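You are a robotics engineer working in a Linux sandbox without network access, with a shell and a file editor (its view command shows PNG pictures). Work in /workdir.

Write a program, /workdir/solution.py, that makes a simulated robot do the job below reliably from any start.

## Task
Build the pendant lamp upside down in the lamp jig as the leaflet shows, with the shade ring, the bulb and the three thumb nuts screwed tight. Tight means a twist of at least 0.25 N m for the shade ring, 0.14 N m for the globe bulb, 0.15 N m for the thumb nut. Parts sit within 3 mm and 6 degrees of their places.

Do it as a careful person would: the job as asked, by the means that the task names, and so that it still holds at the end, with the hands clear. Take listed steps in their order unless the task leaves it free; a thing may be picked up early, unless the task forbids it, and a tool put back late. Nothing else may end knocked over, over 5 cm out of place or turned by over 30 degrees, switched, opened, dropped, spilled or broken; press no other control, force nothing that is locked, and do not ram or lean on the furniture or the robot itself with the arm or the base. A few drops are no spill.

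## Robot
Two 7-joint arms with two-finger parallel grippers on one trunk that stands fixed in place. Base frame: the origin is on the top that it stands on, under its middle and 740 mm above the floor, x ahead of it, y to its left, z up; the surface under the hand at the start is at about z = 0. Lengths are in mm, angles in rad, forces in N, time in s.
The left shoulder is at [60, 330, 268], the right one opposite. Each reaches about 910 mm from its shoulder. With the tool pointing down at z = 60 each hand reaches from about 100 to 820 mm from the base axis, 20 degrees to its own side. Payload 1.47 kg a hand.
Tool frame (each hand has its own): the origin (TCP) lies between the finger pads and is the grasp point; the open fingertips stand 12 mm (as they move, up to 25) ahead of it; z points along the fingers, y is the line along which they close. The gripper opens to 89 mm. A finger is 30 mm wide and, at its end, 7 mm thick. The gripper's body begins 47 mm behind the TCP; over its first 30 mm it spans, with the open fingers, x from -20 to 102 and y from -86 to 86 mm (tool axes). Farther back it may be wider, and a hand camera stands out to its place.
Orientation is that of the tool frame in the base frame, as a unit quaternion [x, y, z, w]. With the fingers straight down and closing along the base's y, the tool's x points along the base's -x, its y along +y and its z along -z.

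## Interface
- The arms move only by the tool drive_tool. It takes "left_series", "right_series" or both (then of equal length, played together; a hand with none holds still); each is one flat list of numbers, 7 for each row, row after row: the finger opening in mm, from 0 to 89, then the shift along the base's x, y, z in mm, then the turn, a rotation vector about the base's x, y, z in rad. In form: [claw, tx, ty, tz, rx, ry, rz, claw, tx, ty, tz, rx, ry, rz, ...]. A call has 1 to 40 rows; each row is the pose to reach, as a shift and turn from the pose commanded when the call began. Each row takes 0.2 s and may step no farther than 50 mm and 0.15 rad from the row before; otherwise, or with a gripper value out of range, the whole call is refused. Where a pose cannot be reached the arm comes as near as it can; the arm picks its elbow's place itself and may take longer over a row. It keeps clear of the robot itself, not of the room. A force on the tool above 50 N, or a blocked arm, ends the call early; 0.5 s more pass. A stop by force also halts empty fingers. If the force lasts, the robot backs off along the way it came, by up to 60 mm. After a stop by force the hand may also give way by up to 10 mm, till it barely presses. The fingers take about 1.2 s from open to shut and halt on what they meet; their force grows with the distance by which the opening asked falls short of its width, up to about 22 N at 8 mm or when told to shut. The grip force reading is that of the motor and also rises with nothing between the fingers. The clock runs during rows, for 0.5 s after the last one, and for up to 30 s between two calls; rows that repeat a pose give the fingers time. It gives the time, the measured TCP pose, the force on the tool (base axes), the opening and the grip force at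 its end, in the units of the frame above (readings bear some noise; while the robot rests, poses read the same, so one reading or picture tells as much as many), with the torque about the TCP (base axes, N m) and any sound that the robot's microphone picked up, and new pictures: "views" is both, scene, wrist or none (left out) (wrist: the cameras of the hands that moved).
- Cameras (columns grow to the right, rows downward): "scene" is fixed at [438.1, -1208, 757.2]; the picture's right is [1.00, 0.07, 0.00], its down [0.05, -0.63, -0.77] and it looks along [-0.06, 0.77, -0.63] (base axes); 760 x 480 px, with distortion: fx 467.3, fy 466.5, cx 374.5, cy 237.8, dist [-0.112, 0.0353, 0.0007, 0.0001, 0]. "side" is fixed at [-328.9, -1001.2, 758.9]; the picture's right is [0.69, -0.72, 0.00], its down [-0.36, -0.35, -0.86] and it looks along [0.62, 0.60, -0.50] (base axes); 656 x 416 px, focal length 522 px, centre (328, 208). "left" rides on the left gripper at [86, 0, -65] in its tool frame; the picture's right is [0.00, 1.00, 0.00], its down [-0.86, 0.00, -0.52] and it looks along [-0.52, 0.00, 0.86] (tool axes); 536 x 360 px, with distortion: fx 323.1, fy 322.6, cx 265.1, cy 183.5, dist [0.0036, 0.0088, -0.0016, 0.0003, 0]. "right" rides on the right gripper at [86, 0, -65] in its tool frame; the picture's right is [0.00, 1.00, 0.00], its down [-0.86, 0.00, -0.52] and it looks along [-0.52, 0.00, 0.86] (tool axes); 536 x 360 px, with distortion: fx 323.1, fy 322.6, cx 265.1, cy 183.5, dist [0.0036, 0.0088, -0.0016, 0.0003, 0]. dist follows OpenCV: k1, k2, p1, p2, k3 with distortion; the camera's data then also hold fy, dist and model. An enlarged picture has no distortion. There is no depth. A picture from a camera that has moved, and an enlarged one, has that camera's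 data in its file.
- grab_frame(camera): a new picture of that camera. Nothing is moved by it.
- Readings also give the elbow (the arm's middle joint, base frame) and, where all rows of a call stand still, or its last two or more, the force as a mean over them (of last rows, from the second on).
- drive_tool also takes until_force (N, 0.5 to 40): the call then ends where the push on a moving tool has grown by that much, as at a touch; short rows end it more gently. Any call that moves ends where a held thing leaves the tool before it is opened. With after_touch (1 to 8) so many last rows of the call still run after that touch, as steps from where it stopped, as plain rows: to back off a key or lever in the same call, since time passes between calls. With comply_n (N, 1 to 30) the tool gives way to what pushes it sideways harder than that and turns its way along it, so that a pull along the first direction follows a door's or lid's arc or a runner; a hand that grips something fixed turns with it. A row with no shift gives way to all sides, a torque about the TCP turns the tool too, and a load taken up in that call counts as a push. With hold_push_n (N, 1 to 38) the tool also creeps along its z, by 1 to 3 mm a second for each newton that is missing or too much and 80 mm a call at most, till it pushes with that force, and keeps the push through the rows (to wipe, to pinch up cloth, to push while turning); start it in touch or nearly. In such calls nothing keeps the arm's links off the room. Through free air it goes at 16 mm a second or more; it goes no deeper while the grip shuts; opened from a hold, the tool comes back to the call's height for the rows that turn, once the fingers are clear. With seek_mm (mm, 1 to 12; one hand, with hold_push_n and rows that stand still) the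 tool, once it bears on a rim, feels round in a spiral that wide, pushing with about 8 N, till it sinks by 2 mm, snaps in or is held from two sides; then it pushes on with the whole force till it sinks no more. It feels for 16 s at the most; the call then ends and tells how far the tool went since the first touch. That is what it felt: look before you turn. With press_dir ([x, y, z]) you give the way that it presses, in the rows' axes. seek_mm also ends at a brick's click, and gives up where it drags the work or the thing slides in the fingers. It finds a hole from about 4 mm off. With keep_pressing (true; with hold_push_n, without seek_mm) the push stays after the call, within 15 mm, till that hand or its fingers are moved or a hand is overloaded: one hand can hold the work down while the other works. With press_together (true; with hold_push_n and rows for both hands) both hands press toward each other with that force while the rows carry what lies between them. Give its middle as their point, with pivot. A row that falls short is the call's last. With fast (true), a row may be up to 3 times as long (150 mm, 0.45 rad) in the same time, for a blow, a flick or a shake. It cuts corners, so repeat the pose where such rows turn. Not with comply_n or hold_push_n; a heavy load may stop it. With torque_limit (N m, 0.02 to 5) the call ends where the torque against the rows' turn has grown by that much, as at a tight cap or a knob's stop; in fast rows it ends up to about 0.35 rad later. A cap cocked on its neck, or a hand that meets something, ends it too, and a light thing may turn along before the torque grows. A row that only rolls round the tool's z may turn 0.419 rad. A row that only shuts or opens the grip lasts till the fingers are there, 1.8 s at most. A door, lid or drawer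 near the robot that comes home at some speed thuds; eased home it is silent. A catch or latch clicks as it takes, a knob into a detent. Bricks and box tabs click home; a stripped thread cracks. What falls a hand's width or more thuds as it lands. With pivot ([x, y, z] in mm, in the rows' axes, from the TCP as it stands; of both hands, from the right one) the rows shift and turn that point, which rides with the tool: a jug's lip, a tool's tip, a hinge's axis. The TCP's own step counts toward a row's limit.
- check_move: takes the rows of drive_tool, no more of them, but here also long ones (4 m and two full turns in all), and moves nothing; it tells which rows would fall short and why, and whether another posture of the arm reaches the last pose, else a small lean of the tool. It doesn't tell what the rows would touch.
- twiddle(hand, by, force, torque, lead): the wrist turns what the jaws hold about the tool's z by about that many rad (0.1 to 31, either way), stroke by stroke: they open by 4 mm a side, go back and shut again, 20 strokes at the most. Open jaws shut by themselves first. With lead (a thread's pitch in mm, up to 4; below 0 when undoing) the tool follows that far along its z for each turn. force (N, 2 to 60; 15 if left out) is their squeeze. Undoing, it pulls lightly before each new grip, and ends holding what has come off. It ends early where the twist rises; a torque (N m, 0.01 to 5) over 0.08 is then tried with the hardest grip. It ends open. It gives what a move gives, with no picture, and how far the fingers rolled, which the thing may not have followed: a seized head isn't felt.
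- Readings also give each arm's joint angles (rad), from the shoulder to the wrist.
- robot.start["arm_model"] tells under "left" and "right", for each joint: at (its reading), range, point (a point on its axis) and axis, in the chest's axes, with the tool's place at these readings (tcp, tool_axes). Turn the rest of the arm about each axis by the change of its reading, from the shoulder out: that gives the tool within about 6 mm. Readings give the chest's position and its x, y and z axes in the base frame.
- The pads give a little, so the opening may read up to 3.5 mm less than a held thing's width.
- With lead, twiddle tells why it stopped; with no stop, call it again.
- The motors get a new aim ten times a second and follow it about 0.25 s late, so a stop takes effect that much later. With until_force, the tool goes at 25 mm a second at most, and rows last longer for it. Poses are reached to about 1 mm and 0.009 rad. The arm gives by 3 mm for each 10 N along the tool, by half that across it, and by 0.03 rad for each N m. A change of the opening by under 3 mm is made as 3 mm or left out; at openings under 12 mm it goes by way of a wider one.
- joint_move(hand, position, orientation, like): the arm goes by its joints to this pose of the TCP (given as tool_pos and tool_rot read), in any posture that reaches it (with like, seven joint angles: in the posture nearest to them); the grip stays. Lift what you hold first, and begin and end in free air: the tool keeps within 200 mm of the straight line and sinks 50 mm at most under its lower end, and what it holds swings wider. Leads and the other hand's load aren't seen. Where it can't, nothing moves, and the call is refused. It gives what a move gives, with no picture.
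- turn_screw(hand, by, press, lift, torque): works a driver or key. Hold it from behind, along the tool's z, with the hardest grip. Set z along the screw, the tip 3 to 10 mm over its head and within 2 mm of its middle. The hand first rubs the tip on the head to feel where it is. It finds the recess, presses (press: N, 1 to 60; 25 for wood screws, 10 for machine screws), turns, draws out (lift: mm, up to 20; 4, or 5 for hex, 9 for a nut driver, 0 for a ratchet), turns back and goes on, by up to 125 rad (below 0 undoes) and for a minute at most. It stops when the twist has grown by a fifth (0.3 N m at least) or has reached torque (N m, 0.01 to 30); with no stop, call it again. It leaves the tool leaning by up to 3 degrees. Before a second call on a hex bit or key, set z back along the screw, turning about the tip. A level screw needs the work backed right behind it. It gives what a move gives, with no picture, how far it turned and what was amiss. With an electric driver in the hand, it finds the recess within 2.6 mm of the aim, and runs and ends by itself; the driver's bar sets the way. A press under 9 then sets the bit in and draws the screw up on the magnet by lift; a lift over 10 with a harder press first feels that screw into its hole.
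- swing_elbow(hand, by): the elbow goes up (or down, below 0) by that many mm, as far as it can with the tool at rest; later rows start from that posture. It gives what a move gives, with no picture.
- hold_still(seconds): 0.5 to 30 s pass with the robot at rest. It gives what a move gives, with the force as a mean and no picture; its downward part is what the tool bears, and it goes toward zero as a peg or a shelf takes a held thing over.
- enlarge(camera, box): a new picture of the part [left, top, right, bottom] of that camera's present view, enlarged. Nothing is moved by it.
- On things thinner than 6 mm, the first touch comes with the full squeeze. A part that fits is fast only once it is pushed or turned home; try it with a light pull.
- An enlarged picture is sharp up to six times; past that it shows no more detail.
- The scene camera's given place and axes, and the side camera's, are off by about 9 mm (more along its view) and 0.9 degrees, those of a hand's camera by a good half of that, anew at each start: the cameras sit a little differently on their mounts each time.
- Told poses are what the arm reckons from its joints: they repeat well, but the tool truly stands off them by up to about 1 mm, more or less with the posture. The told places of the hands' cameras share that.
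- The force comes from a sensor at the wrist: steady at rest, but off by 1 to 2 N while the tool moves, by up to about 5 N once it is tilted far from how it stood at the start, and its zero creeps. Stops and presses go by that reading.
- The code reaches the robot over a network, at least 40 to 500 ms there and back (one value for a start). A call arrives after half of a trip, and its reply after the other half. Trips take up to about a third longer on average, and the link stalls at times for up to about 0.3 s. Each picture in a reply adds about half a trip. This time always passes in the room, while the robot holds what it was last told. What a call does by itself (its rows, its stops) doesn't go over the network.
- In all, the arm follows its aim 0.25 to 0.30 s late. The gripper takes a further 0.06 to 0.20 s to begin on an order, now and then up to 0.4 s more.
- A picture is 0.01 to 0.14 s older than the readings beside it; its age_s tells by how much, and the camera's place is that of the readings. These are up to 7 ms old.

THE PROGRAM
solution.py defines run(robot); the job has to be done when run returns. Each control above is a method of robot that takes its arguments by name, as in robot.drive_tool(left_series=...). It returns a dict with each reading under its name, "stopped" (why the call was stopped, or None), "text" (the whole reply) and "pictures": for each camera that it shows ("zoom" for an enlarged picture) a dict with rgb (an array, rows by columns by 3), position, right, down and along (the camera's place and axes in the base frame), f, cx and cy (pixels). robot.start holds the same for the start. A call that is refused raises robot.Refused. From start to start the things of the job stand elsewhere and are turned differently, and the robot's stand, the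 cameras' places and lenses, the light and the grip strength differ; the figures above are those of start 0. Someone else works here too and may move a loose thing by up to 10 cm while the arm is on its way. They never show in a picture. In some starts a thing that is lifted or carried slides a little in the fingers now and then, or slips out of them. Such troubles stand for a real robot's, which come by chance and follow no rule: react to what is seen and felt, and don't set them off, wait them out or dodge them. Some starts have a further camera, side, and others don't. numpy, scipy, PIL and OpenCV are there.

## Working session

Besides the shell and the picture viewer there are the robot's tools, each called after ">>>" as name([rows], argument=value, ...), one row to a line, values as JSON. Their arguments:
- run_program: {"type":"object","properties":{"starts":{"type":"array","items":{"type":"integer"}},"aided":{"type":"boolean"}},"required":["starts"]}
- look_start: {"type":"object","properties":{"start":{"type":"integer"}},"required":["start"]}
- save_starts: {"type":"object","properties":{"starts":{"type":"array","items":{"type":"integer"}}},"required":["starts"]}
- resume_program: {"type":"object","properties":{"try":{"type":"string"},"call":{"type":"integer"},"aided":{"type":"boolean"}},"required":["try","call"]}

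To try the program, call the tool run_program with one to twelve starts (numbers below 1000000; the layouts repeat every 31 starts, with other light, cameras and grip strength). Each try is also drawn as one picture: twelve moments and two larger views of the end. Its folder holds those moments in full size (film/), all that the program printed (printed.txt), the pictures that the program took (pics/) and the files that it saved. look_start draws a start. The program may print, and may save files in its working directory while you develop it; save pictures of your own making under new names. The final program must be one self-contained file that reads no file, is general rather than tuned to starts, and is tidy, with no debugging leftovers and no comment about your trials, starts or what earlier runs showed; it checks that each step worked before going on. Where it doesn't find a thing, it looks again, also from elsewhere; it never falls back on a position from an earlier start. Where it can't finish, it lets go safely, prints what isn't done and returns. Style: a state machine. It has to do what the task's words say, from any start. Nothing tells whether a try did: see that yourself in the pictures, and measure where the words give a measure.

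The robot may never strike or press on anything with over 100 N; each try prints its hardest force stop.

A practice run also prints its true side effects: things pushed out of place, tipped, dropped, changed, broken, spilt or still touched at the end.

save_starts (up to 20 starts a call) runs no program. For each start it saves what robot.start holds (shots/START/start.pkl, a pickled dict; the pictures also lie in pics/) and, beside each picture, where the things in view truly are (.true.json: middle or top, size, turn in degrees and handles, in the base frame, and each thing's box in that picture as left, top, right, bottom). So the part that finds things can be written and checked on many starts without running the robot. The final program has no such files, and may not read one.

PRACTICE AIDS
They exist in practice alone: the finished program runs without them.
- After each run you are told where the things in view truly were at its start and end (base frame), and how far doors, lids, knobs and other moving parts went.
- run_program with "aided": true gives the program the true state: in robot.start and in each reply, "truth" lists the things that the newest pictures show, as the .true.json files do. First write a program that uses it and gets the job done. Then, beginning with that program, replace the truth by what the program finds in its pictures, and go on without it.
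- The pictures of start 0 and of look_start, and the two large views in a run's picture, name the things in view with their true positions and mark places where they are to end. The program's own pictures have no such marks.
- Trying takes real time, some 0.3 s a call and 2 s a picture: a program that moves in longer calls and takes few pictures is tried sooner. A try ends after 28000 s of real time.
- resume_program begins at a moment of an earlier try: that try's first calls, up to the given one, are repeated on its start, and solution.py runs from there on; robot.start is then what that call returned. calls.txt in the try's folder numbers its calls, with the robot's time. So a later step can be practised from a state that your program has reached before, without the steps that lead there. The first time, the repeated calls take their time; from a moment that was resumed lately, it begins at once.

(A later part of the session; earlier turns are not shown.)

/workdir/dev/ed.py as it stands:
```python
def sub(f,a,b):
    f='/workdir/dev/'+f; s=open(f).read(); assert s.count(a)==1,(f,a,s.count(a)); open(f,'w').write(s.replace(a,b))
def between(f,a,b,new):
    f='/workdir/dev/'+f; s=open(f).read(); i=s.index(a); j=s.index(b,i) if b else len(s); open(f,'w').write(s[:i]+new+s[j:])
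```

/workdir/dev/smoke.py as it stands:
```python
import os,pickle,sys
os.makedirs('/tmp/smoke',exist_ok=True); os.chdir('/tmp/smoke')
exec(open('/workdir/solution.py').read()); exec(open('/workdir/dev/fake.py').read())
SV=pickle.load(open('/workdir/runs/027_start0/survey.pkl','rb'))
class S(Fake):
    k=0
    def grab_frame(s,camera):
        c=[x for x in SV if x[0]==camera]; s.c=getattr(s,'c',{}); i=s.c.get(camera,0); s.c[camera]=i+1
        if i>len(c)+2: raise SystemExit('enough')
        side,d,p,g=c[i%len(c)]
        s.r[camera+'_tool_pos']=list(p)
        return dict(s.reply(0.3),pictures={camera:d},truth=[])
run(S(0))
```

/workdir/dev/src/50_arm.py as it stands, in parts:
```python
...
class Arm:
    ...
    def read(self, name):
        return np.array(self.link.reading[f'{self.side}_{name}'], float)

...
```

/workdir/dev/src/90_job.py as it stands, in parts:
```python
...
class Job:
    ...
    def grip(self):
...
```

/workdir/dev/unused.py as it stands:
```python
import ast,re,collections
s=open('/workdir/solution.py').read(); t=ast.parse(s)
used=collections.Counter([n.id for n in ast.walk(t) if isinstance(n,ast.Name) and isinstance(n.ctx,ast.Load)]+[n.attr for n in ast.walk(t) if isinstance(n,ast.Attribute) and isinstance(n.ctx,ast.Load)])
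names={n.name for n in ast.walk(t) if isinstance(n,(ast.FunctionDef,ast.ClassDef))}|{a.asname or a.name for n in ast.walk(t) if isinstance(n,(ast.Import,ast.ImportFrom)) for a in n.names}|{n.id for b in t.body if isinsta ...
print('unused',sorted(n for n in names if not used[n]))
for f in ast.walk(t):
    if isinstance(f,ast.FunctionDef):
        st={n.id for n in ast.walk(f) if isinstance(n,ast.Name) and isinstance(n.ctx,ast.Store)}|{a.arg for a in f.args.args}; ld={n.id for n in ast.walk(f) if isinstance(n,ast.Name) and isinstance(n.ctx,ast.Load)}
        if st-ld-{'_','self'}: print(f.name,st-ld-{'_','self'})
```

```bash
cd /workdir; ls; wc -l dev/src/*; grep -n "opening" dev/src/90_job.py | head -30
```

```text
__pycache__
dev
lay.py
lay.txt
mont.py
pics
runs
shots
solution.py
start0
   274 dev/src/10_geometry.py
    65 dev/src/15_shapes.py
   155 dev/src/20_picture.py
    62 dev/src/25_mount.py
   187 dev/src/30_finding.py
   115 dev/src/40_chain.py
    73 dev/src/45_bench.py
   384 dev/src/50_arm.py
   298 dev/src/60_plans.py
   118 dev/src/70_scout.py
   396 dev/src/90_job.py
  2127 total
120:        arm, thing, opening, approach, spot = self.errand
122:        arm.set_opening(opening)
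135:        if arm.hand_room(goal, approach.hover, (PARTS[thing.kind].width, opening), [thing]) < -0.5:
142:        arm, thing, opening, approach, spot = self.errand
148:        arm.set_opening(width - 9 if width > 20 else 0)
340:        arm.set_opening(part.width + 12 + 2 * np.linalg.norm(lean))
361:        arm, thing, opening, approach, spot = self.errand
373:        arm.let_go(max(opening, arm.gap))
```

```bash
cd /workdir; cat dev/src/90_job.py
```

```text
# ---------------------------------------------------------------------------
# The job
# ---------------------------------------------------------------------------

class State(Enum):
    SURVEY = auto()         # look over the whole bench
    SEARCH = auto()         # look from further places for what is missing
    PLAN = auto()           # choose the next errand
    APPROACH = auto()       # hover by the thing and see where it is now
    GRIP = auto()
    SET_ASIDE = auto()
    ALIGN = auto()          # hover over the lamp and measure load and seat
    INSERT = auto()
    CHECK = auto()          # see how the part sits on the lamp
    SCREW = auto()
    RECOVER = auto()
    FINISH = auto()
    DONE = auto()


SURVEY_HEIGHT = 330.0
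MOST_TROUBLES, MOST_ERRANDS, MOST_DEAD_ENDS, MOST_TWIDDLES = 16, 70, 2, 14


class Job:
    def __init__(self, robot):
        link, self.bench = Link(robot), Bench()
        self.left, self.right = self.arms = [Arm(link, side, self.bench) for side in ('left', 'right')]
        self.left.other, self.right.other = self.right, self.left
        self.bench.left_bound = max(self.bench.left_bound, self.left.pose.p[1] + 140)
        self.planner = Planner(self.bench, self.arms)
        self.scout = Scout(self.bench, self.planner)
        self.errand = self.goal = self.first_grasp = self.placed = self.failed = None
        self.stations, self.origins, self.troubles, self.bias = [], {}, Counter(), 0 * Z
        self.errands = self.dead_ends = self.twiddles = self.tight = self.sunk = 0

    def run(self):
        state = State.SURVEY
        while state is not State.DONE:
            try:
                state = getattr(self, state.name.lower())()
            except Trouble as trouble:
                print(f'{state.name}: {trouble}')
                self.troubles[self.errand and self.errand.thing] += 1
                if state is not State.RECOVER:
                    self.failed = state
                state = State.RECOVER if sum(self.troubles.values()) < MOST_TROUBLES else State.FINISH

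    # -- finding things

    def survey(self):
        pictures = []
        for arm, y in ((self.right, -560), (self.left, 330), (self.right, -250)):
            pictures += arm.look_around((360, y, SURVEY_HEIGHT))
        self.right.park()
        pictures += self.left.look_around((360, 60, SURVEY_HEIGHT))
        for arm in self.arms:
            arm.eye.calibrate([picture for picture in pictures if picture.eye is arm.eye])
        self.scout.discover(pictures)
        return self.begin_search() if self.scout.missing else State.PLAN

    def begin_search(self, first=None):
        """Lays out the places to look from, the nearest to the first one first."""
        jig = self.bench.one('jig')
        middle = jig.pose.p[1] if jig else 0
        self.stations = [np.array([x, middle + y, 0]) for x in (280, 470) for y in (0, 220, -220, 440, -440)]
        if first is not None:
            first = np.array([np.clip(first[0], 260, 500), first[1], 0])
            self.stations = [first, *sorted(self.stations, key=lambda place: flat_distance(place, first))]
        return State.SEARCH

    def lose(self, thing):
        print(f'Looking for the {thing.kind}.')
        self.bench.things.remove(thing)
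        self.placed = None
        return self.begin_search(thing.middle)

    def arm_over(self, place):
        """The arm that best gets above the place, if any does."""
        goals = [tool_down(place, yaw) for yaw in YAWS[::4]]
        costs = {arm: min([cost for goal in goals for cost, _ in arm.postures(goal)], default=np.inf) + arm.parked
                 for arm in self.arms}
        arm = min(costs, key=costs.get)
        return arm if costs[arm] < np.inf else None

    def search(self):
        if not self.stations:
            return State.PLAN
        place = self.stations.pop(0) + SURVEY_HEIGHT * Z
        arm = self.arm_over(place)
        if arm:
            arm.other.park()
            pictures = arm.look_around(place)
            self.scout.review(pictures, place)
            self.scout.discover(pictures, np.maximum(place - 380, (60, -2000, 0)), place + 380)
        return State.SEARCH if not arm or {'jig', *PARTS} & set(self.scout.missing) else State.PLAN

    # -- fetching

    def plan(self):
        done = len(self.planner.mounted)
        self.errands += 1
        if done == len(ORDER) or self.errands > MOST_ERRANDS:
            return State.FINISH
        due = next((thing for thing in self.planner.loose if thing.kind == ORDER[done]), None)
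        bases_known = all(self.bench.one(part.onto) for part in PARTS.values())
        self.errand = self.planner.next_errand() if due and bases_known else None
        if self.errand:
            return State.APPROACH
        print(f'No way is known to bring the {ORDER[done]} to the jig.')
        self.dead_ends += 1
        if self.dead_ends > MOST_DEAD_ENDS:
            return State.FINISH
        self.planner.start_afresh()
        return self.lose(due) if due else self.begin_search()

    def approach(self):
        arm, thing, opening, approach, spot = self.errand
        arm.other.park()
        arm.set_opening(opening)
        if not arm.travel(approach):
            arm.barred.append(approach.goal)
            return State.PLAN
        expected, pictures = thing.pose, [arm.look()]
        if thing is not self.placed and not self.scout.sight(thing, pictures, 150):
            return self.lose(thing)
        seen = thing.pose
        if thing.kind == 'socket':
            seen = Pose(seen.p, swing(expected.axis, seen.axis) @ expected.R)
        goal = self.goal = seen * expected.inverse() * approach.goal
        if np.linalg.norm(goal.p - approach.goal.p) > 12 or angle_between(goal.axis, approach.goal.axis) > 0.15:
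            return State.PLAN
        if arm.hand_room(goal, approach.hover, (PARTS[thing.kind].width, opening), [thing]) < -0.5:
            return State.PLAN
        if not spot and not next(self.planner.mountings(arm, thing, goal.inverse() * thing.pose), None):
            return State.PLAN
        return State.GRIP

    def grip(self):
        arm, thing, opening, approach, spot = self.errand
        width, goal = PARTS[thing.kind].width, self.goal
        arm.expect(arm.drive(goal.shifted(-(HOVER - 10) * goal.axis)))
        if arm.feel(goal, goal.axis, 4.0) > 3.5:
            arm.barred.append(approach.goal)
            raise Trouble(f'the fingers do not get to the {thing.kind}')
        arm.set_opening(width - 9 if width > 20 else 0)
        if abs(arm.gap + 1 - width) > 3.5:
            raise Trouble(f'the fingers have missed the {thing.kind}')
        if thing.kind != 'shade':
            off_middle = arm.pose.inverse()(thing.pose(PARTS[thing.kind].pads[0] * Z))[1]
            thing.pose = thing.pose.shifted(-off_middle * arm.pose.R[:, 1])
        if thing is self.placed:
            self.placed = None
        else:
            self.origins[thing] = thing.pose
        arm.take(thing)
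        self.first_grasp, self.bias = arm.grasp, 0 * Z
        arm.expect(arm.shift(40 * Z, step=12, rest=2))
        self.expect_load()
        return State.SET_ASIDE if spot else State.ALIGN

    def expect_load(self):
        if not self.errand.arm.holds():
            raise Trouble(f'the {self.errand.thing.kind} has left the grip')

    def set_aside(self):
        """Lays the load down just as it was taken up; if it has tipped in the grip, the table rights it."""
        arm, thing, _, _, spot = self.errand
        planner, grasp = self.planner, self.first_grasp
        poses = [spot] if spot else []
        poses += [pose for place in planner.free_spots(thing) for pose in planner.restings(thing, grasp, place)]
        ways = (way for pose in poses for way in islice(planner.layings(arm, thing, grasp, pose), 2))
        goal = arm.go(chain(islice(ways, 6), planner.layings(arm, thing, grasp, self.origins[thing]))).goal
        self.expect_load()
        arm.expect(arm.drive(goal.shifted((LIFT - 6 if thing.kind in LYING else 30) * Z)))
        if arm.feel(goal.shifted(-7 * Z), -Z, 1.5) > (LIFT if thing.kind in LYING else 11 + 3 * self.troubles[thing]):
            self.errand = self.errand._replace(spot=None)
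            arm.barred.append(goal)
            raise Trouble(f'the {thing.kind} does not get down to the table')
        thing.pose = goal.shifted(-3 * Z) * grasp
        planner.spent_spots[thing].append(thing.middle)
        arm.let_go(PARTS[thing.kind].width + 12)
        return State.PLAN if self.scout.sight(thing, [arm.look()], 100) else self.lose(thing)

    # -- mounting

    def height(self, thing):
        """How high the thing's underside stands on the lamp, toward the side where it is highest."""
        pose = self.planner.standing(thing)
        return pose.p[2] + 0.75 * PARTS[thing.kind].mouth * pose.tilt

    def aim(self, height, aside=(0, 0, 0), twist=0.0):
        """The tool's pose that holds the load square over its seat, with the underside at this height."""
        arm, thing = self.errand[:2]
        ways, yaw = PARTS[thing.kind].ways, self.planner.standing(thing).yaw
        if ways:
            yaw += twist - wrap(yaw, 2 * np.pi / ways)
        return self.planner.place(thing, height, yaw).shifted(self.bias + aside) * arm.grasp.inverse()

    def measure_load(self):
        """Takes a picture, which it gives, and sees in it how the load sits in the grip."""
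        self.expect_load()
        picture = self.errand.arm.look()
        self.scout.sight_load(self.errand.arm, picture)
        return picture

    def expect_room(self):
        """Raises unless the hand can go all the way down with the load as it now sits in the grip."""
        arm, thing = self.errand[:2]
        goal = self.aim(PARTS[thing.kind].stop + 3)
        room = arm.hand_room(goal, goal, [PARTS[thing.kind].width], self.planner.passable(thing))
        tipped = angle_between(self.first_grasp.axis, arm.grasp.axis) > 0.45
        if tipped or room < -2 or arm.follow(arm.joints, goal) is None:
            raise Trouble(f'the {thing.kind} has slid in the grip')

    def align(self):
        arm, thing = self.errand[:2]
        pictures = []
        if thing.kind == 'socket':
            self.scout.sight_tab(arm, self.measure_load())
        arm.go(self.planner.mountings(arm, thing, arm.grasp))
        for _ in range(2):
            if pictures:
                self.expect_room()
                arm.expect(arm.drive(self.aim(PARTS[thing.kind].entry + 22), step=20))
            pictures.append(self.measure_load())
            if len(pictures) <= PARTS[thing.kind].seat_views:
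                self.scout.sight_seat(thing, pictures)
        return State.INSERT

    def nudges(self):
        """Shifts and twists to try, wider after each trouble; the camera is least sure along its line of sight."""
        arm, thing = self.errand[:2]
        part, size = PARTS[thing.kind], (2.2 if thing.kind == 'shade' else 1.2) * (1 + 0.7 * (self.troubles[thing] % 3))
        twists = [sign * size / part.mouth for sign in (0, 1, -1)] if part.ways else [0]
        shifts = [size * heading(arm.pose.yaw + k * np.pi / 3) for k in (0, 3, 1, 4, 2, 5)]
        return [(0 * Z, twist) for twist in twists] + [(shift, 0) for shift in shifts]

    def lower(self, height, enough, nudge):
        """Lowers the load toward this height; tells whether it has got far enough.
        A small part that catches on an edge tips in the grip, toward the side to which it is off."""
        arm, thing = self.errand[:2]
        step = 0.7 if thing.kind == 'shade' or self.height(thing) - height < 15 else 1.5
        arm.feel(self.aim(height, *nudge), -Z, step)
        self.measure_load()
        lean = self.planner.standing(thing).tilt
        if lean > 0.04 and not thing.shape.large:
            self.bias = self.bias - 1.1 * unit(thing.pose.axis * (X + Y))
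        return self.height(thing) < enough and lean < 0.12

    def insert(self):
        arm, thing = self.errand[:2]
        part, nudges = PARTS[thing.kind], self.nudges()
        enough = (part.entry + part.stop) / 2 if part.thread else part.stop + 3.5
        for _ in range(len(nudges) + 1):
            nudge, bias = nudges[0], self.bias
            self.expect_room()
            arm.expect(arm.drive(self.aim(part.entry + 4, *nudge), step=20))
            if self.lower(part.entry - 4, part.entry - 1.8, nudge) and self.lower(part.stop - 3, enough, nudge):
                self.note_placed(thing)
                arm.let_go(44 if thing.kind == 'shade' else part.width + 10)
                return State.CHECK
            if self.bias is bias:
                nudges.append(nudges.pop(0))
            self.lift_off()
        self.bias = 0 * Z
        raise Trouble(f'the {thing.kind} does not go on')

    def note_placed(self, thing):
        self.placed = thing
        self.twiddles = self.tight = self.sunk = 0

    def lift_off(self):
        """Draws the load straight up till it is clear of the lamp."""
        arm, thing = self.errand[:2]
        arm.expect(arm.shift(max(PARTS[thing.kind].entry + 4 - self.planner.standing(thing).p[2], 1) * Z, step=6))

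    def square_on(self, thing, yaw):
        """The tool's pose for turning a part that stands on its thread."""
        part = PARTS[thing.kind]
        return self.planner.place(thing, np.clip(self.height(thing), part.seat, part.entry), yaw) * axial_grasp(part, 0)

    def look_down_on(self, top, afresh):
        """A picture from above this point; if asked for afresh, from another side than the last."""
        arm, place = self.errand.arm, top + Z * (HOVER + 10)
        if afresh or angle_between(arm.pose.axis, -Z) > 0.1 or flat_distance(arm.pose.p, top) > 12:
            last, arm = arm.pose.R[:, 0], self.arm_over(place) or arm
            self.errand = self.errand._replace(arm=arm)
            arm.other.park()
            goals = [tool_down(place, yaw) for yaw in YAWS]
            arm.go(arm.approaches([(3 * afresh * abs(goal.R[:, 0] @ last + 0.5), goal) for goal in goals]))
        return arm.look()

    def is_seated(self, thing):
        """Whether it is seen at its height, or has been felt to run down its whole thread."""
        part = PARTS[thing.kind]
        run_down = part.thread and self.sunk > 0.8 * (part.stop - part.seat)
        return self.height(thing) < part.seat + 3 + part.mouth / 40 + 4 * bool(run_down)

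    def check(self):
        thing, pictures = self.errand.thing, []
        top, loose = thing.pose(thing.shape.hull[:, 2].max() * Z), PARTS[thing.kind].thread and self.tight < 2
        for _ in range(3):
            pictures.append(self.look_down_on(top, bool(pictures)))
            shows = self.scout.sight_placed(thing, pictures)
            if shows and (loose or self.is_seated(thing)):
                break
        if not shows:
            return self.lose(thing)
        if PARTS[thing.kind].thread and (loose or not self.is_seated(thing)):
            return State.SCREW if self.twiddles < MOST_TWIDDLES else State.FINISH
        if not self.is_seated(thing):
            print(f'The {thing.kind} stands too high.')
            self.troubles[thing] += 1
            return State.PLAN
        self.planner.mounted.append(thing)
        self.planner.square_up()
        self.placed = None
        return State.PLAN

    def tighten(self, arm, thread):
        """Turns what is between the fingers, and counts the stops at full torque that come at one and the same place.
        What has been felt to be tight already has jammed short of its seat, and is first undone a little."""
        if self.tight >= 2:
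            arm.act('twiddle', hand=arm.side, by=-4, force=thread.squeeze, lead=-thread.lead)
            self.tight = 0
        stopped = arm.act('twiddle', hand=arm.side, by=31, force=thread.squeeze, torque=thread.torque, lead=thread.lead)
        if stopped and 'torque asked for' in stopped:
            self.tight = self.tight + 1 if abs(arm.link.reading['fingers rolled']) < 0.5 else 1
        else:
            self.tight = 0

    def screw(self):
        arm, thing = self.errand[:2]
        part, self.twiddles = PARTS[thing.kind], self.twiddles + 1
        goal = self.square_on(thing, (arm.pose.inverse() * self.square_on(thing, 0)).yaw)
        lean = (thing.pose(part.pads[0] * Z) - goal.p) * (X + Y)
        arm.set_opening(part.width + 12 + 2 * np.linalg.norm(lean))
        if np.linalg.norm(lean) > 3:
            goals = [self.square_on(thing, yaw) for yaw in YAWS]
            goal = arm.go(arm.approaches([(abs(lean @ goal.R[:, 0]), goal) for goal in goals], back=HOVER)).goal
        arm.expect(arm.drive(goal.shifted(-50 * goal.axis)))
        if arm.feel(goal, goal.axis, 4.0) > 2.5:
            raise Trouble(f'the fingers do not get round the {thing.kind}')
        arm.expect(arm.drive(goal))
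        top = arm.pose.p[2]
        self.tighten(arm, part.thread)
        self.sunk += top - arm.pose.p[2]
        thing.pose = self.planner.place(thing, max(self.height(thing) - top + arm.pose.p[2], part.seat))
        arm.let_go(part.width + 12)
        return State.CHECK

    # -- trouble and the end

    def recover(self):
        """Backs off, and takes up the work where that is safe."""
        if self.failed in (State.SURVEY, State.SEARCH, State.PLAN):
            return self.failed
        arm, thing, opening, approach, spot = self.errand
        if arm.holds():
            if self.failed is State.INSERT:
                self.lift_off()
            if self.failed is State.ALIGN:
                arm.barred.append(approach.goal)
            arm.shift(20 * Z, step=10)
            return State.ALIGN if self.failed is State.INSERT and self.troubles[thing] % 3 else State.SET_ASIDE
        dropped = arm.load is not None
        if dropped and not spot and np.linalg.norm(self.planner.standing(thing).p[:2]) < 12:
            self.note_placed(thing)
            thing.pose = self.planner.place(thing, PARTS[thing.kind].stop, self.planner.standing(thing).yaw)
        arm.let_go(max(opening, arm.gap))
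        if self.placed:
            return State.CHECK
        return self.lose(thing) if dropped else self.begin_search(thing.middle)

    def finish(self):
        for arm in self.arms:
            with suppress(Trouble):
                if arm.holds():
                    self.set_aside()
            with suppress(Trouble):
                if arm.holds():
                    arm.feel(arm.pose.shifted(-arm.pose.p[2] * Z), -Z, 3.0)
                    arm.let_go(arm.gap + 14)
        for arm in sorted(self.arms, key=lambda arm: arm.parked):
            with suppress(Trouble):
                arm.park()
        undone = ORDER[len(self.planner.mounted):]
        print(f'Not done: {", ".join(undone)}.' if undone else 'The lamp is built.')
        return State.DONE


def run(robot):
    Job(robot).run()
```

```bash
cd /workdir; cat dev/mk.sh; cat dev/var.py; cat dev/dryall.sh; nproc; free -g
```

```text
#!/bin/bash
# mk.sh [extra.py] : program + logging rig (+ extra) -> solution.py ; mk.sh final : program alone
cd /workdir/dev
if [ "$1" = final ]; then cat src/*.py > ../solution.py; else cat src/*.py rig.py $@ > ../solution.py; fi
python3 -m py_compile ../solution.py
MOST_TROUBLES = 8; MOST_ERRANDS = 40
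cd /workdir; (python3 dev/dry.py $(seq 0 2 30) > /tmp/a.txt 2>&1 & python3 dev/dry.py $(seq 1 2 30) > /tmp/b.txt 2>&1; wait)
cat /tmp/a.txt /tmp/b.txt | grep -v "^START\|lamp is built" | sed 's/  */ /g' | cut -c1-240 | uniq -c | head -90
2
               total        used        free      shared  buff/cache   available
Mem:               3           0           3           0           0           3
Swap:              0           0           0
```

```bash
cd /workdir; python3 - <<'E'
exec(open('/workdir/dev/ed.py').read())
sub('src/90_job.py',"""    def grip(self):
        arm, thing, opening, approach, spot = self.errand""","""    def grip(self):
        arm, thing, _, approach, spot = self.errand""")
E
python3 dev/unused.py; dev/mk.sh var.py; time python3 dev/smoke.py 2>&1 | tail -8
```

```text
unused ['__call__', '__init__', '__mul__', 'align', 'check', 'finish', 'grip', 'insert', 'plan', 'recover', 'screw', 'search', 'survey']
edges {'eye'}
grip {'opening'}
GRIP: the fingers have missed the socket
enough
real	0m35.325s
user	0m40.298s
sys	0m0.780s
```

```bash
cd /workdir; cat dev/c13.py; time python3 dev/c13.py 037_start1023 037_start1040 037_start1048 2>&1 | tail
```

```text
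# replay of discover on the surveys of logged runs
exec(open('/workdir/dev/dl.py').read())
for run in sys.argv[1:]:
    R=Rec(run); n0,things,_=R.r['bench'][0]; P=[R.pic(n) for n in R.r['pics'] if n<=n0]
    b=Bench(); b.shoulders=[np.array([60,330,268.]),np.array([60,-330,268.])]; sc=Scout(b,None); sc.discover(P)
    d=[(t.kind,round(min([flat_distance(t.pose.p,p[0]) for k,p,m in things if k==t.kind]+[999]),1)) for t in b.things]
    print(run,sc.missing,[x for x in d if x[1]>1.5],flush=True)
037_start1023 [] []
037_start1040 [] []
037_start1048 [] []
real	1m24.711s
user	1m43.177s
sys	0m1.599s
```

```bash
cd /workdir; grep -n "def grip\|def edges" -A8 dev/src/*.py | head -70; cat dev/unused.py
```

```text
dev/src/10_geometry.py:140:    def edges(self, eye):
dev/src/10_geometry.py-141-        eye = eye - self.at
dev/src/10_geometry.py-142-        points, tangents = [NOTHING], [NOTHING]
dev/src/10_geometry.py-143-        for r, z in self.rims:
dev/src/10_geometry.py-144-            angles = around(int(np.clip(3 * r, 24, 120)))
dev/src/10_geometry.py-145-            points.append(r * heading(angles) + z * Z)
dev/src/10_geometry.py-146-            tangents.append(heading(angles + np.pi / 2))
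dev/src/10_geometry.py-147-        reach, bearing = np.hypot(eye[0], eye[1]), np.arctan2(eye[1], eye[0])
dev/src/10_geometry.py-148-        for (r0, z0), (r1, z1) in self.walls:
--
dev/src/10_geometry.py:170:    def edges(self, eye):
dev/src/10_geometry.py-171-        sight, sine = unit(eye - self.at), self.radius / np.linalg.norm(eye - self.at)
dev/src/10_geometry.py-172-        ring = heading(around(80)) @ swing(Z, sight).T
dev/src/10_geometry.py-173-        return self.at + self.radius * (sine * sight + np.sqrt(1 - sine ** 2) * ring), np.cross(sight, ring)
dev/src/10_geometry.py-174-
dev/src/10_geometry.py-175-
dev/src/10_geometry.py-176-class Slab:
dev/src/10_geometry.py-177-    """A box; shows is 'all', 'top' (the edges of its upper face) or None. One that is not solid is a slot."""
dev/src/10_geometry.py-178-
--
dev/src/10_geometry.py:188:    def edges(self, eye):
dev/src/10_geometry.py-189-        points, tangents = [NOTHING], [NOTHING]
dev/src/10_geometry.py-190-        size = self.high - self.low
dev/src/10_geometry.py-191-        for axis in range(3) if self.shows else ():
dev/src/10_geometry.py-192-            count = int(np.clip(size[axis] / 1.5, 2, 30))
dev/src/10_geometry.py-193-            for corner in np.ndindex(2, 2, 2):
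dev/src/10_geometry.py-194-                if not corner[axis] and (self.shows == 'all' or corner[2]):
dev/src/10_geometry.py-195-                    steps = np.outer((np.arange(count) + 0.75) / (count + 0.5), np.eye(3)[axis])
dev/src/10_geometry.py-196-                    points.append(self.low + size * (corner + steps))
--
dev/src/10_geometry.py:216:    def edges(self, eye):
dev/src/10_geometry.py-217-        ring, lines = heading(around(30))[:, [0, 2, 1]], []
dev/src/10_geometry.py-218-        faces = [side for side in (1, -1) if side * eye[1] - self.half > 0.04 * np.linalg.norm(eye)]
dev/src/10_geometry.py-219-        points = [self.hole[1] * ring + self.hole[0] * Z + side * self.half * Y for side in faces]
dev/src/10_geometry.py-220-        tangents = [np.cross(Y, ring)] * len(faces)
dev/src/10_geometry.py-221-        for a, b, normal in zip(self.corners, self.ends, self.normals):
dev/src/10_geometry.py-222-            facing = normal @ (eye - a) > 0
dev/src/10_geometry.py-223-            lines += [(a + side * self.half * Y, b + side * self.half * Y) for side in (1, -1)
dev/src/10_geometry.py-224-                      if facing or side in faces]
--
dev/src/10_geometry.py:241:    def edges(self, eye):
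dev/src/10_geometry.py-242-        aside = self.radius * unit(np.cross(self.tangents, eye - self.points))
dev/src/10_geometry.py-243-        return np.vstack([self.points + aside, self.points - aside]), np.vstack([self.tangents] * 2)
dev/src/10_geometry.py-244-
dev/src/10_geometry.py-245-
dev/src/10_geometry.py-246-class Shape:
dev/src/10_geometry.py-247-    """Several solids; the hands keep off them by a further margin."""
dev/src/10_geometry.py-248-
dev/src/10_geometry.py-249-    def __init__(self, *solids, margin=0.0):
--
dev/src/10_geometry.py:260:    def edges(self, eye):
dev/src/10_geometry.py-261-        points, tangents = zip(*(solid.edges(eye) for solid in self.solids))
dev/src/10_geometry.py-262-        return np.vstack(points), np.vstack(tangents)
dev/src/10_geometry.py-263-
dev/src/10_geometry.py-264-
dev/src/10_geometry.py-265-class Thing:
dev/src/10_geometry.py-266-    def __init__(self, kind, pose, shape=None):
dev/src/10_geometry.py-267-        self.kind, self.pose, self.shape = kind, pose, shape or SHAPES[kind]
dev/src/10_geometry.py-268-
--
dev/src/90_job.py:141:    def grip(self):
dev/src/90_job.py-142-        arm, thing, _, approach, spot = self.errand
dev/src/90_job.py-143-        width, goal = PARTS[thing.kind].width, self.goal
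dev/src/90_job.py-144-        arm.expect(arm.drive(goal.shifted(-(HOVER - 10) * goal.axis)))
dev/src/90_job.py-145-        if arm.feel(goal, goal.axis, 4.0) > 3.5:
dev/src/90_job.py-146-            arm.barred.append(approach.goal)
dev/src/90_job.py-147-            raise Trouble(f'the fingers do not get to the {thing.kind}')
dev/src/90_job.py-148-        arm.set_opening(width - 9 if width > 20 else 0)
dev/src/90_job.py-149-        if abs(arm.gap + 1 - width) > 3.5:
import ast,re,collections
s=open('/workdir/solution.py').read(); t=ast.parse(s)
used=collections.Counter([n.id for n in ast.walk(t) if isinstance(n,ast.Name) and isinstance(n.ctx,ast.Load)]+[n.attr for n in ast.walk(t) if isinstance(n,ast.Attribute) and isinstance(n.ctx,ast.Load)])
names={n.name for n in ast.walk(t) if isinstance(n,(ast.FunctionDef,ast.ClassDef))}|{a.asname or a.name for n in ast.walk(t) if isinstance(n,(ast.Import,ast.ImportFrom)) for a in n.names}|{n.id for b in t.body if isinstance(b,ast.Assign) for n in ast.walk(b) if isinstance(n,ast.Name) and isinstance(n.ctx,ast.Store)}|{n.attr for n in ast.walk(t) if isinstance(n,ast.Attribute) and isinstance(n.ctx,ast.Store)}
print('unused',sorted(n for n in names if not used[n]))
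for f in ast.walk(t):
    if isinstance(f,ast.FunctionDef):
        st={n.id for n in ast.walk(f) if isinstance(n,ast.Name) and isinstance(n.ctx,ast.Store)}|{a.arg for a in f.args.args}; ld={n.id for n in ast.walk(f) if isinstance(n,ast.Name) and isinstance(n.ctx,ast.Load)}
        if st-ld-{'_','self'}: print(f.name,st-ld-{'_','self'})
```

```bash
cd /workdir; time bash dev/dryall.sh
```

```text
Still running in the background as job /tmp/bash_jobs.1000/02ca17145727 (pid 2533).
```

```bash
cat /tmp/bash_jobs.1000/02ca17145727/stdout | cut -c1-200 | head -70; cat /tmp/bash_jobs.1000/02ca17145727/stderr; grep -c "lamp is built" /tmp/a.txt /tmp/b.txt
```

```text
      1 0 errands 16 sim 852 cpu 55 via [1] barred [0, 0]
      1 NOROUTE left shade [463. 194. 109.]->[431. -33. 241.] q0 [ 0.57 0.02 0.02 2.52 -1.18 0.77 -2.47] q1 [ 0.54 0.04 -0.02 2.11 0.9 0.99 -0.26] tops [334, 367, 385, 406] [[84.0, 84.0], [45.0, 45.0]
      1 2 errands 17 sim 851 cpu 58 via [2] barred [0, 0]
      1 4 errands 17 sim 887 cpu 43 via [2] barred [0, 0]
      1 6 errands 16 sim 854 cpu 31 via [2] barred [0, 0]
      1 8 errands 17 sim 856 cpu 35 via [3] barred [0, 0]
      1 NOROUTE left shade [414. 161. 109.]->[431. -33. 241.] q0 [ 0.77 0.03 0.01 2.49 -0.96 0.96 -2.36] q1 [ 0.54 0.04 -0.02 2.11 0.9 0.99 -0.26] tops [409, 412, 415, 406] [[84.0, 84.0], [45.0, 45.0]
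      1 10 errands 18 sim 904 cpu 65 via [4] barred [0, 0]
      1 12 errands 15 sim 816 cpu 47 via [4] barred [0, 0]
      1 14 errands 15 sim 815 cpu 42 via [4] barred [0, 0]
      1 16 errands 17 sim 883 cpu 66 via [4] barred [0, 0]
      1 18 errands 15 sim 810 cpu 42 via [4] barred [0, 0]
      1 20 errands 18 sim 883 cpu 55 via [4] barred [0, 0]
      1 22 errands 18 sim 883 cpu 51 via [4] barred [0, 0]
      1 24 errands 14 sim 786 cpu 42 via [4] barred [0, 0]
      1 26 errands 16 sim 841 cpu 43 via [4] barred [0, 0]
      1 28 errands 16 sim 827 cpu 44 via [4] barred [0, 0]
      1 30 errands 18 sim 896 cpu 30 via [4] barred [0, 0]
      1 NOROUTE left shade [450. 211. 109.]->[431. -33. 241.] q0 [ 0.59 0.04 0.02 2.49 -1.04 0.9 -2.4 ] q1 [ 0.54 0.04 -0.02 2.11 0.9 0.99 -0.26] tops [409, 412, 415, 406] [[84.0, 84.0], [45.0, 45.0]]
      1 1 errands 17 sim 854 cpu 48 via [1] barred [0, 0]
      1 3 errands 17 sim 863 cpu 41 via [1] barred [0, 0]
      1 5 errands 17 sim 854 cpu 40 via [1] barred [0, 0]
      1 7 errands 18 sim 899 cpu 41 via [1] barred [0, 0]
      1 NOROUTE left shade [397. 177. 109.]->[431. -33. 241.] q0 [ 0.74 -0.11 0.02 2.65 -1.1 0.85 -2.41] q1 [ 0.54 0.04 -0.02 2.11 0.9 0.99 -0.25] tops [379, 412, 415, 406] [[84.0, 84.0], [37.0, 45.0]
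      1 9 errands 17 sim 877 cpu 74 via [2] barred [0, 0]
      1 11 errands 16 sim 836 cpu 63 via [2] barred [0, 0]
      1 13 errands 15 sim 813 cpu 50 via [2] barred [0, 0]
      1 15 errands 15 sim 814 cpu 38 via [2] barred [0, 0]
      1 17 errands 15 sim 805 cpu 51 via [2] barred [0, 0]
      1 19 errands 18 sim 900 cpu 65 via [2] barred [0, 0]
      1 21 errands 17 sim 865 cpu 47 via [2] barred [0, 0]
      1 23 errands 16 sim 837 cpu 42 via [2] barred [0, 0]
      1 25 errands 15 sim 828 cpu 38 via [2] barred [0, 0]
      1 27 errands 16 sim 833 cpu 53 via [2] barred [0, 0]
      1 29 errands 16 sim 830 cpu 36 via [3] barred [0, 0]

real	12m29.263s
user	24m3.069s
sys	0m11.952s
/tmp/a.txt:16
/tmp/b.txt:15
```

```bash
cd /workdir; dev/mk.sh var.py; python3 dev/unused.py; cp -r dev/src dev/src_039; df -h /workdir | tail -1
```

```text
unused ['__call__', '__init__', '__mul__', 'align', 'check', 'finish', 'grip', 'insert', 'plan', 'recover', 'screw', 'search', 'survey']
edges {'eye'}
/dev/vda        252G  2.5G   79G   4% /
```

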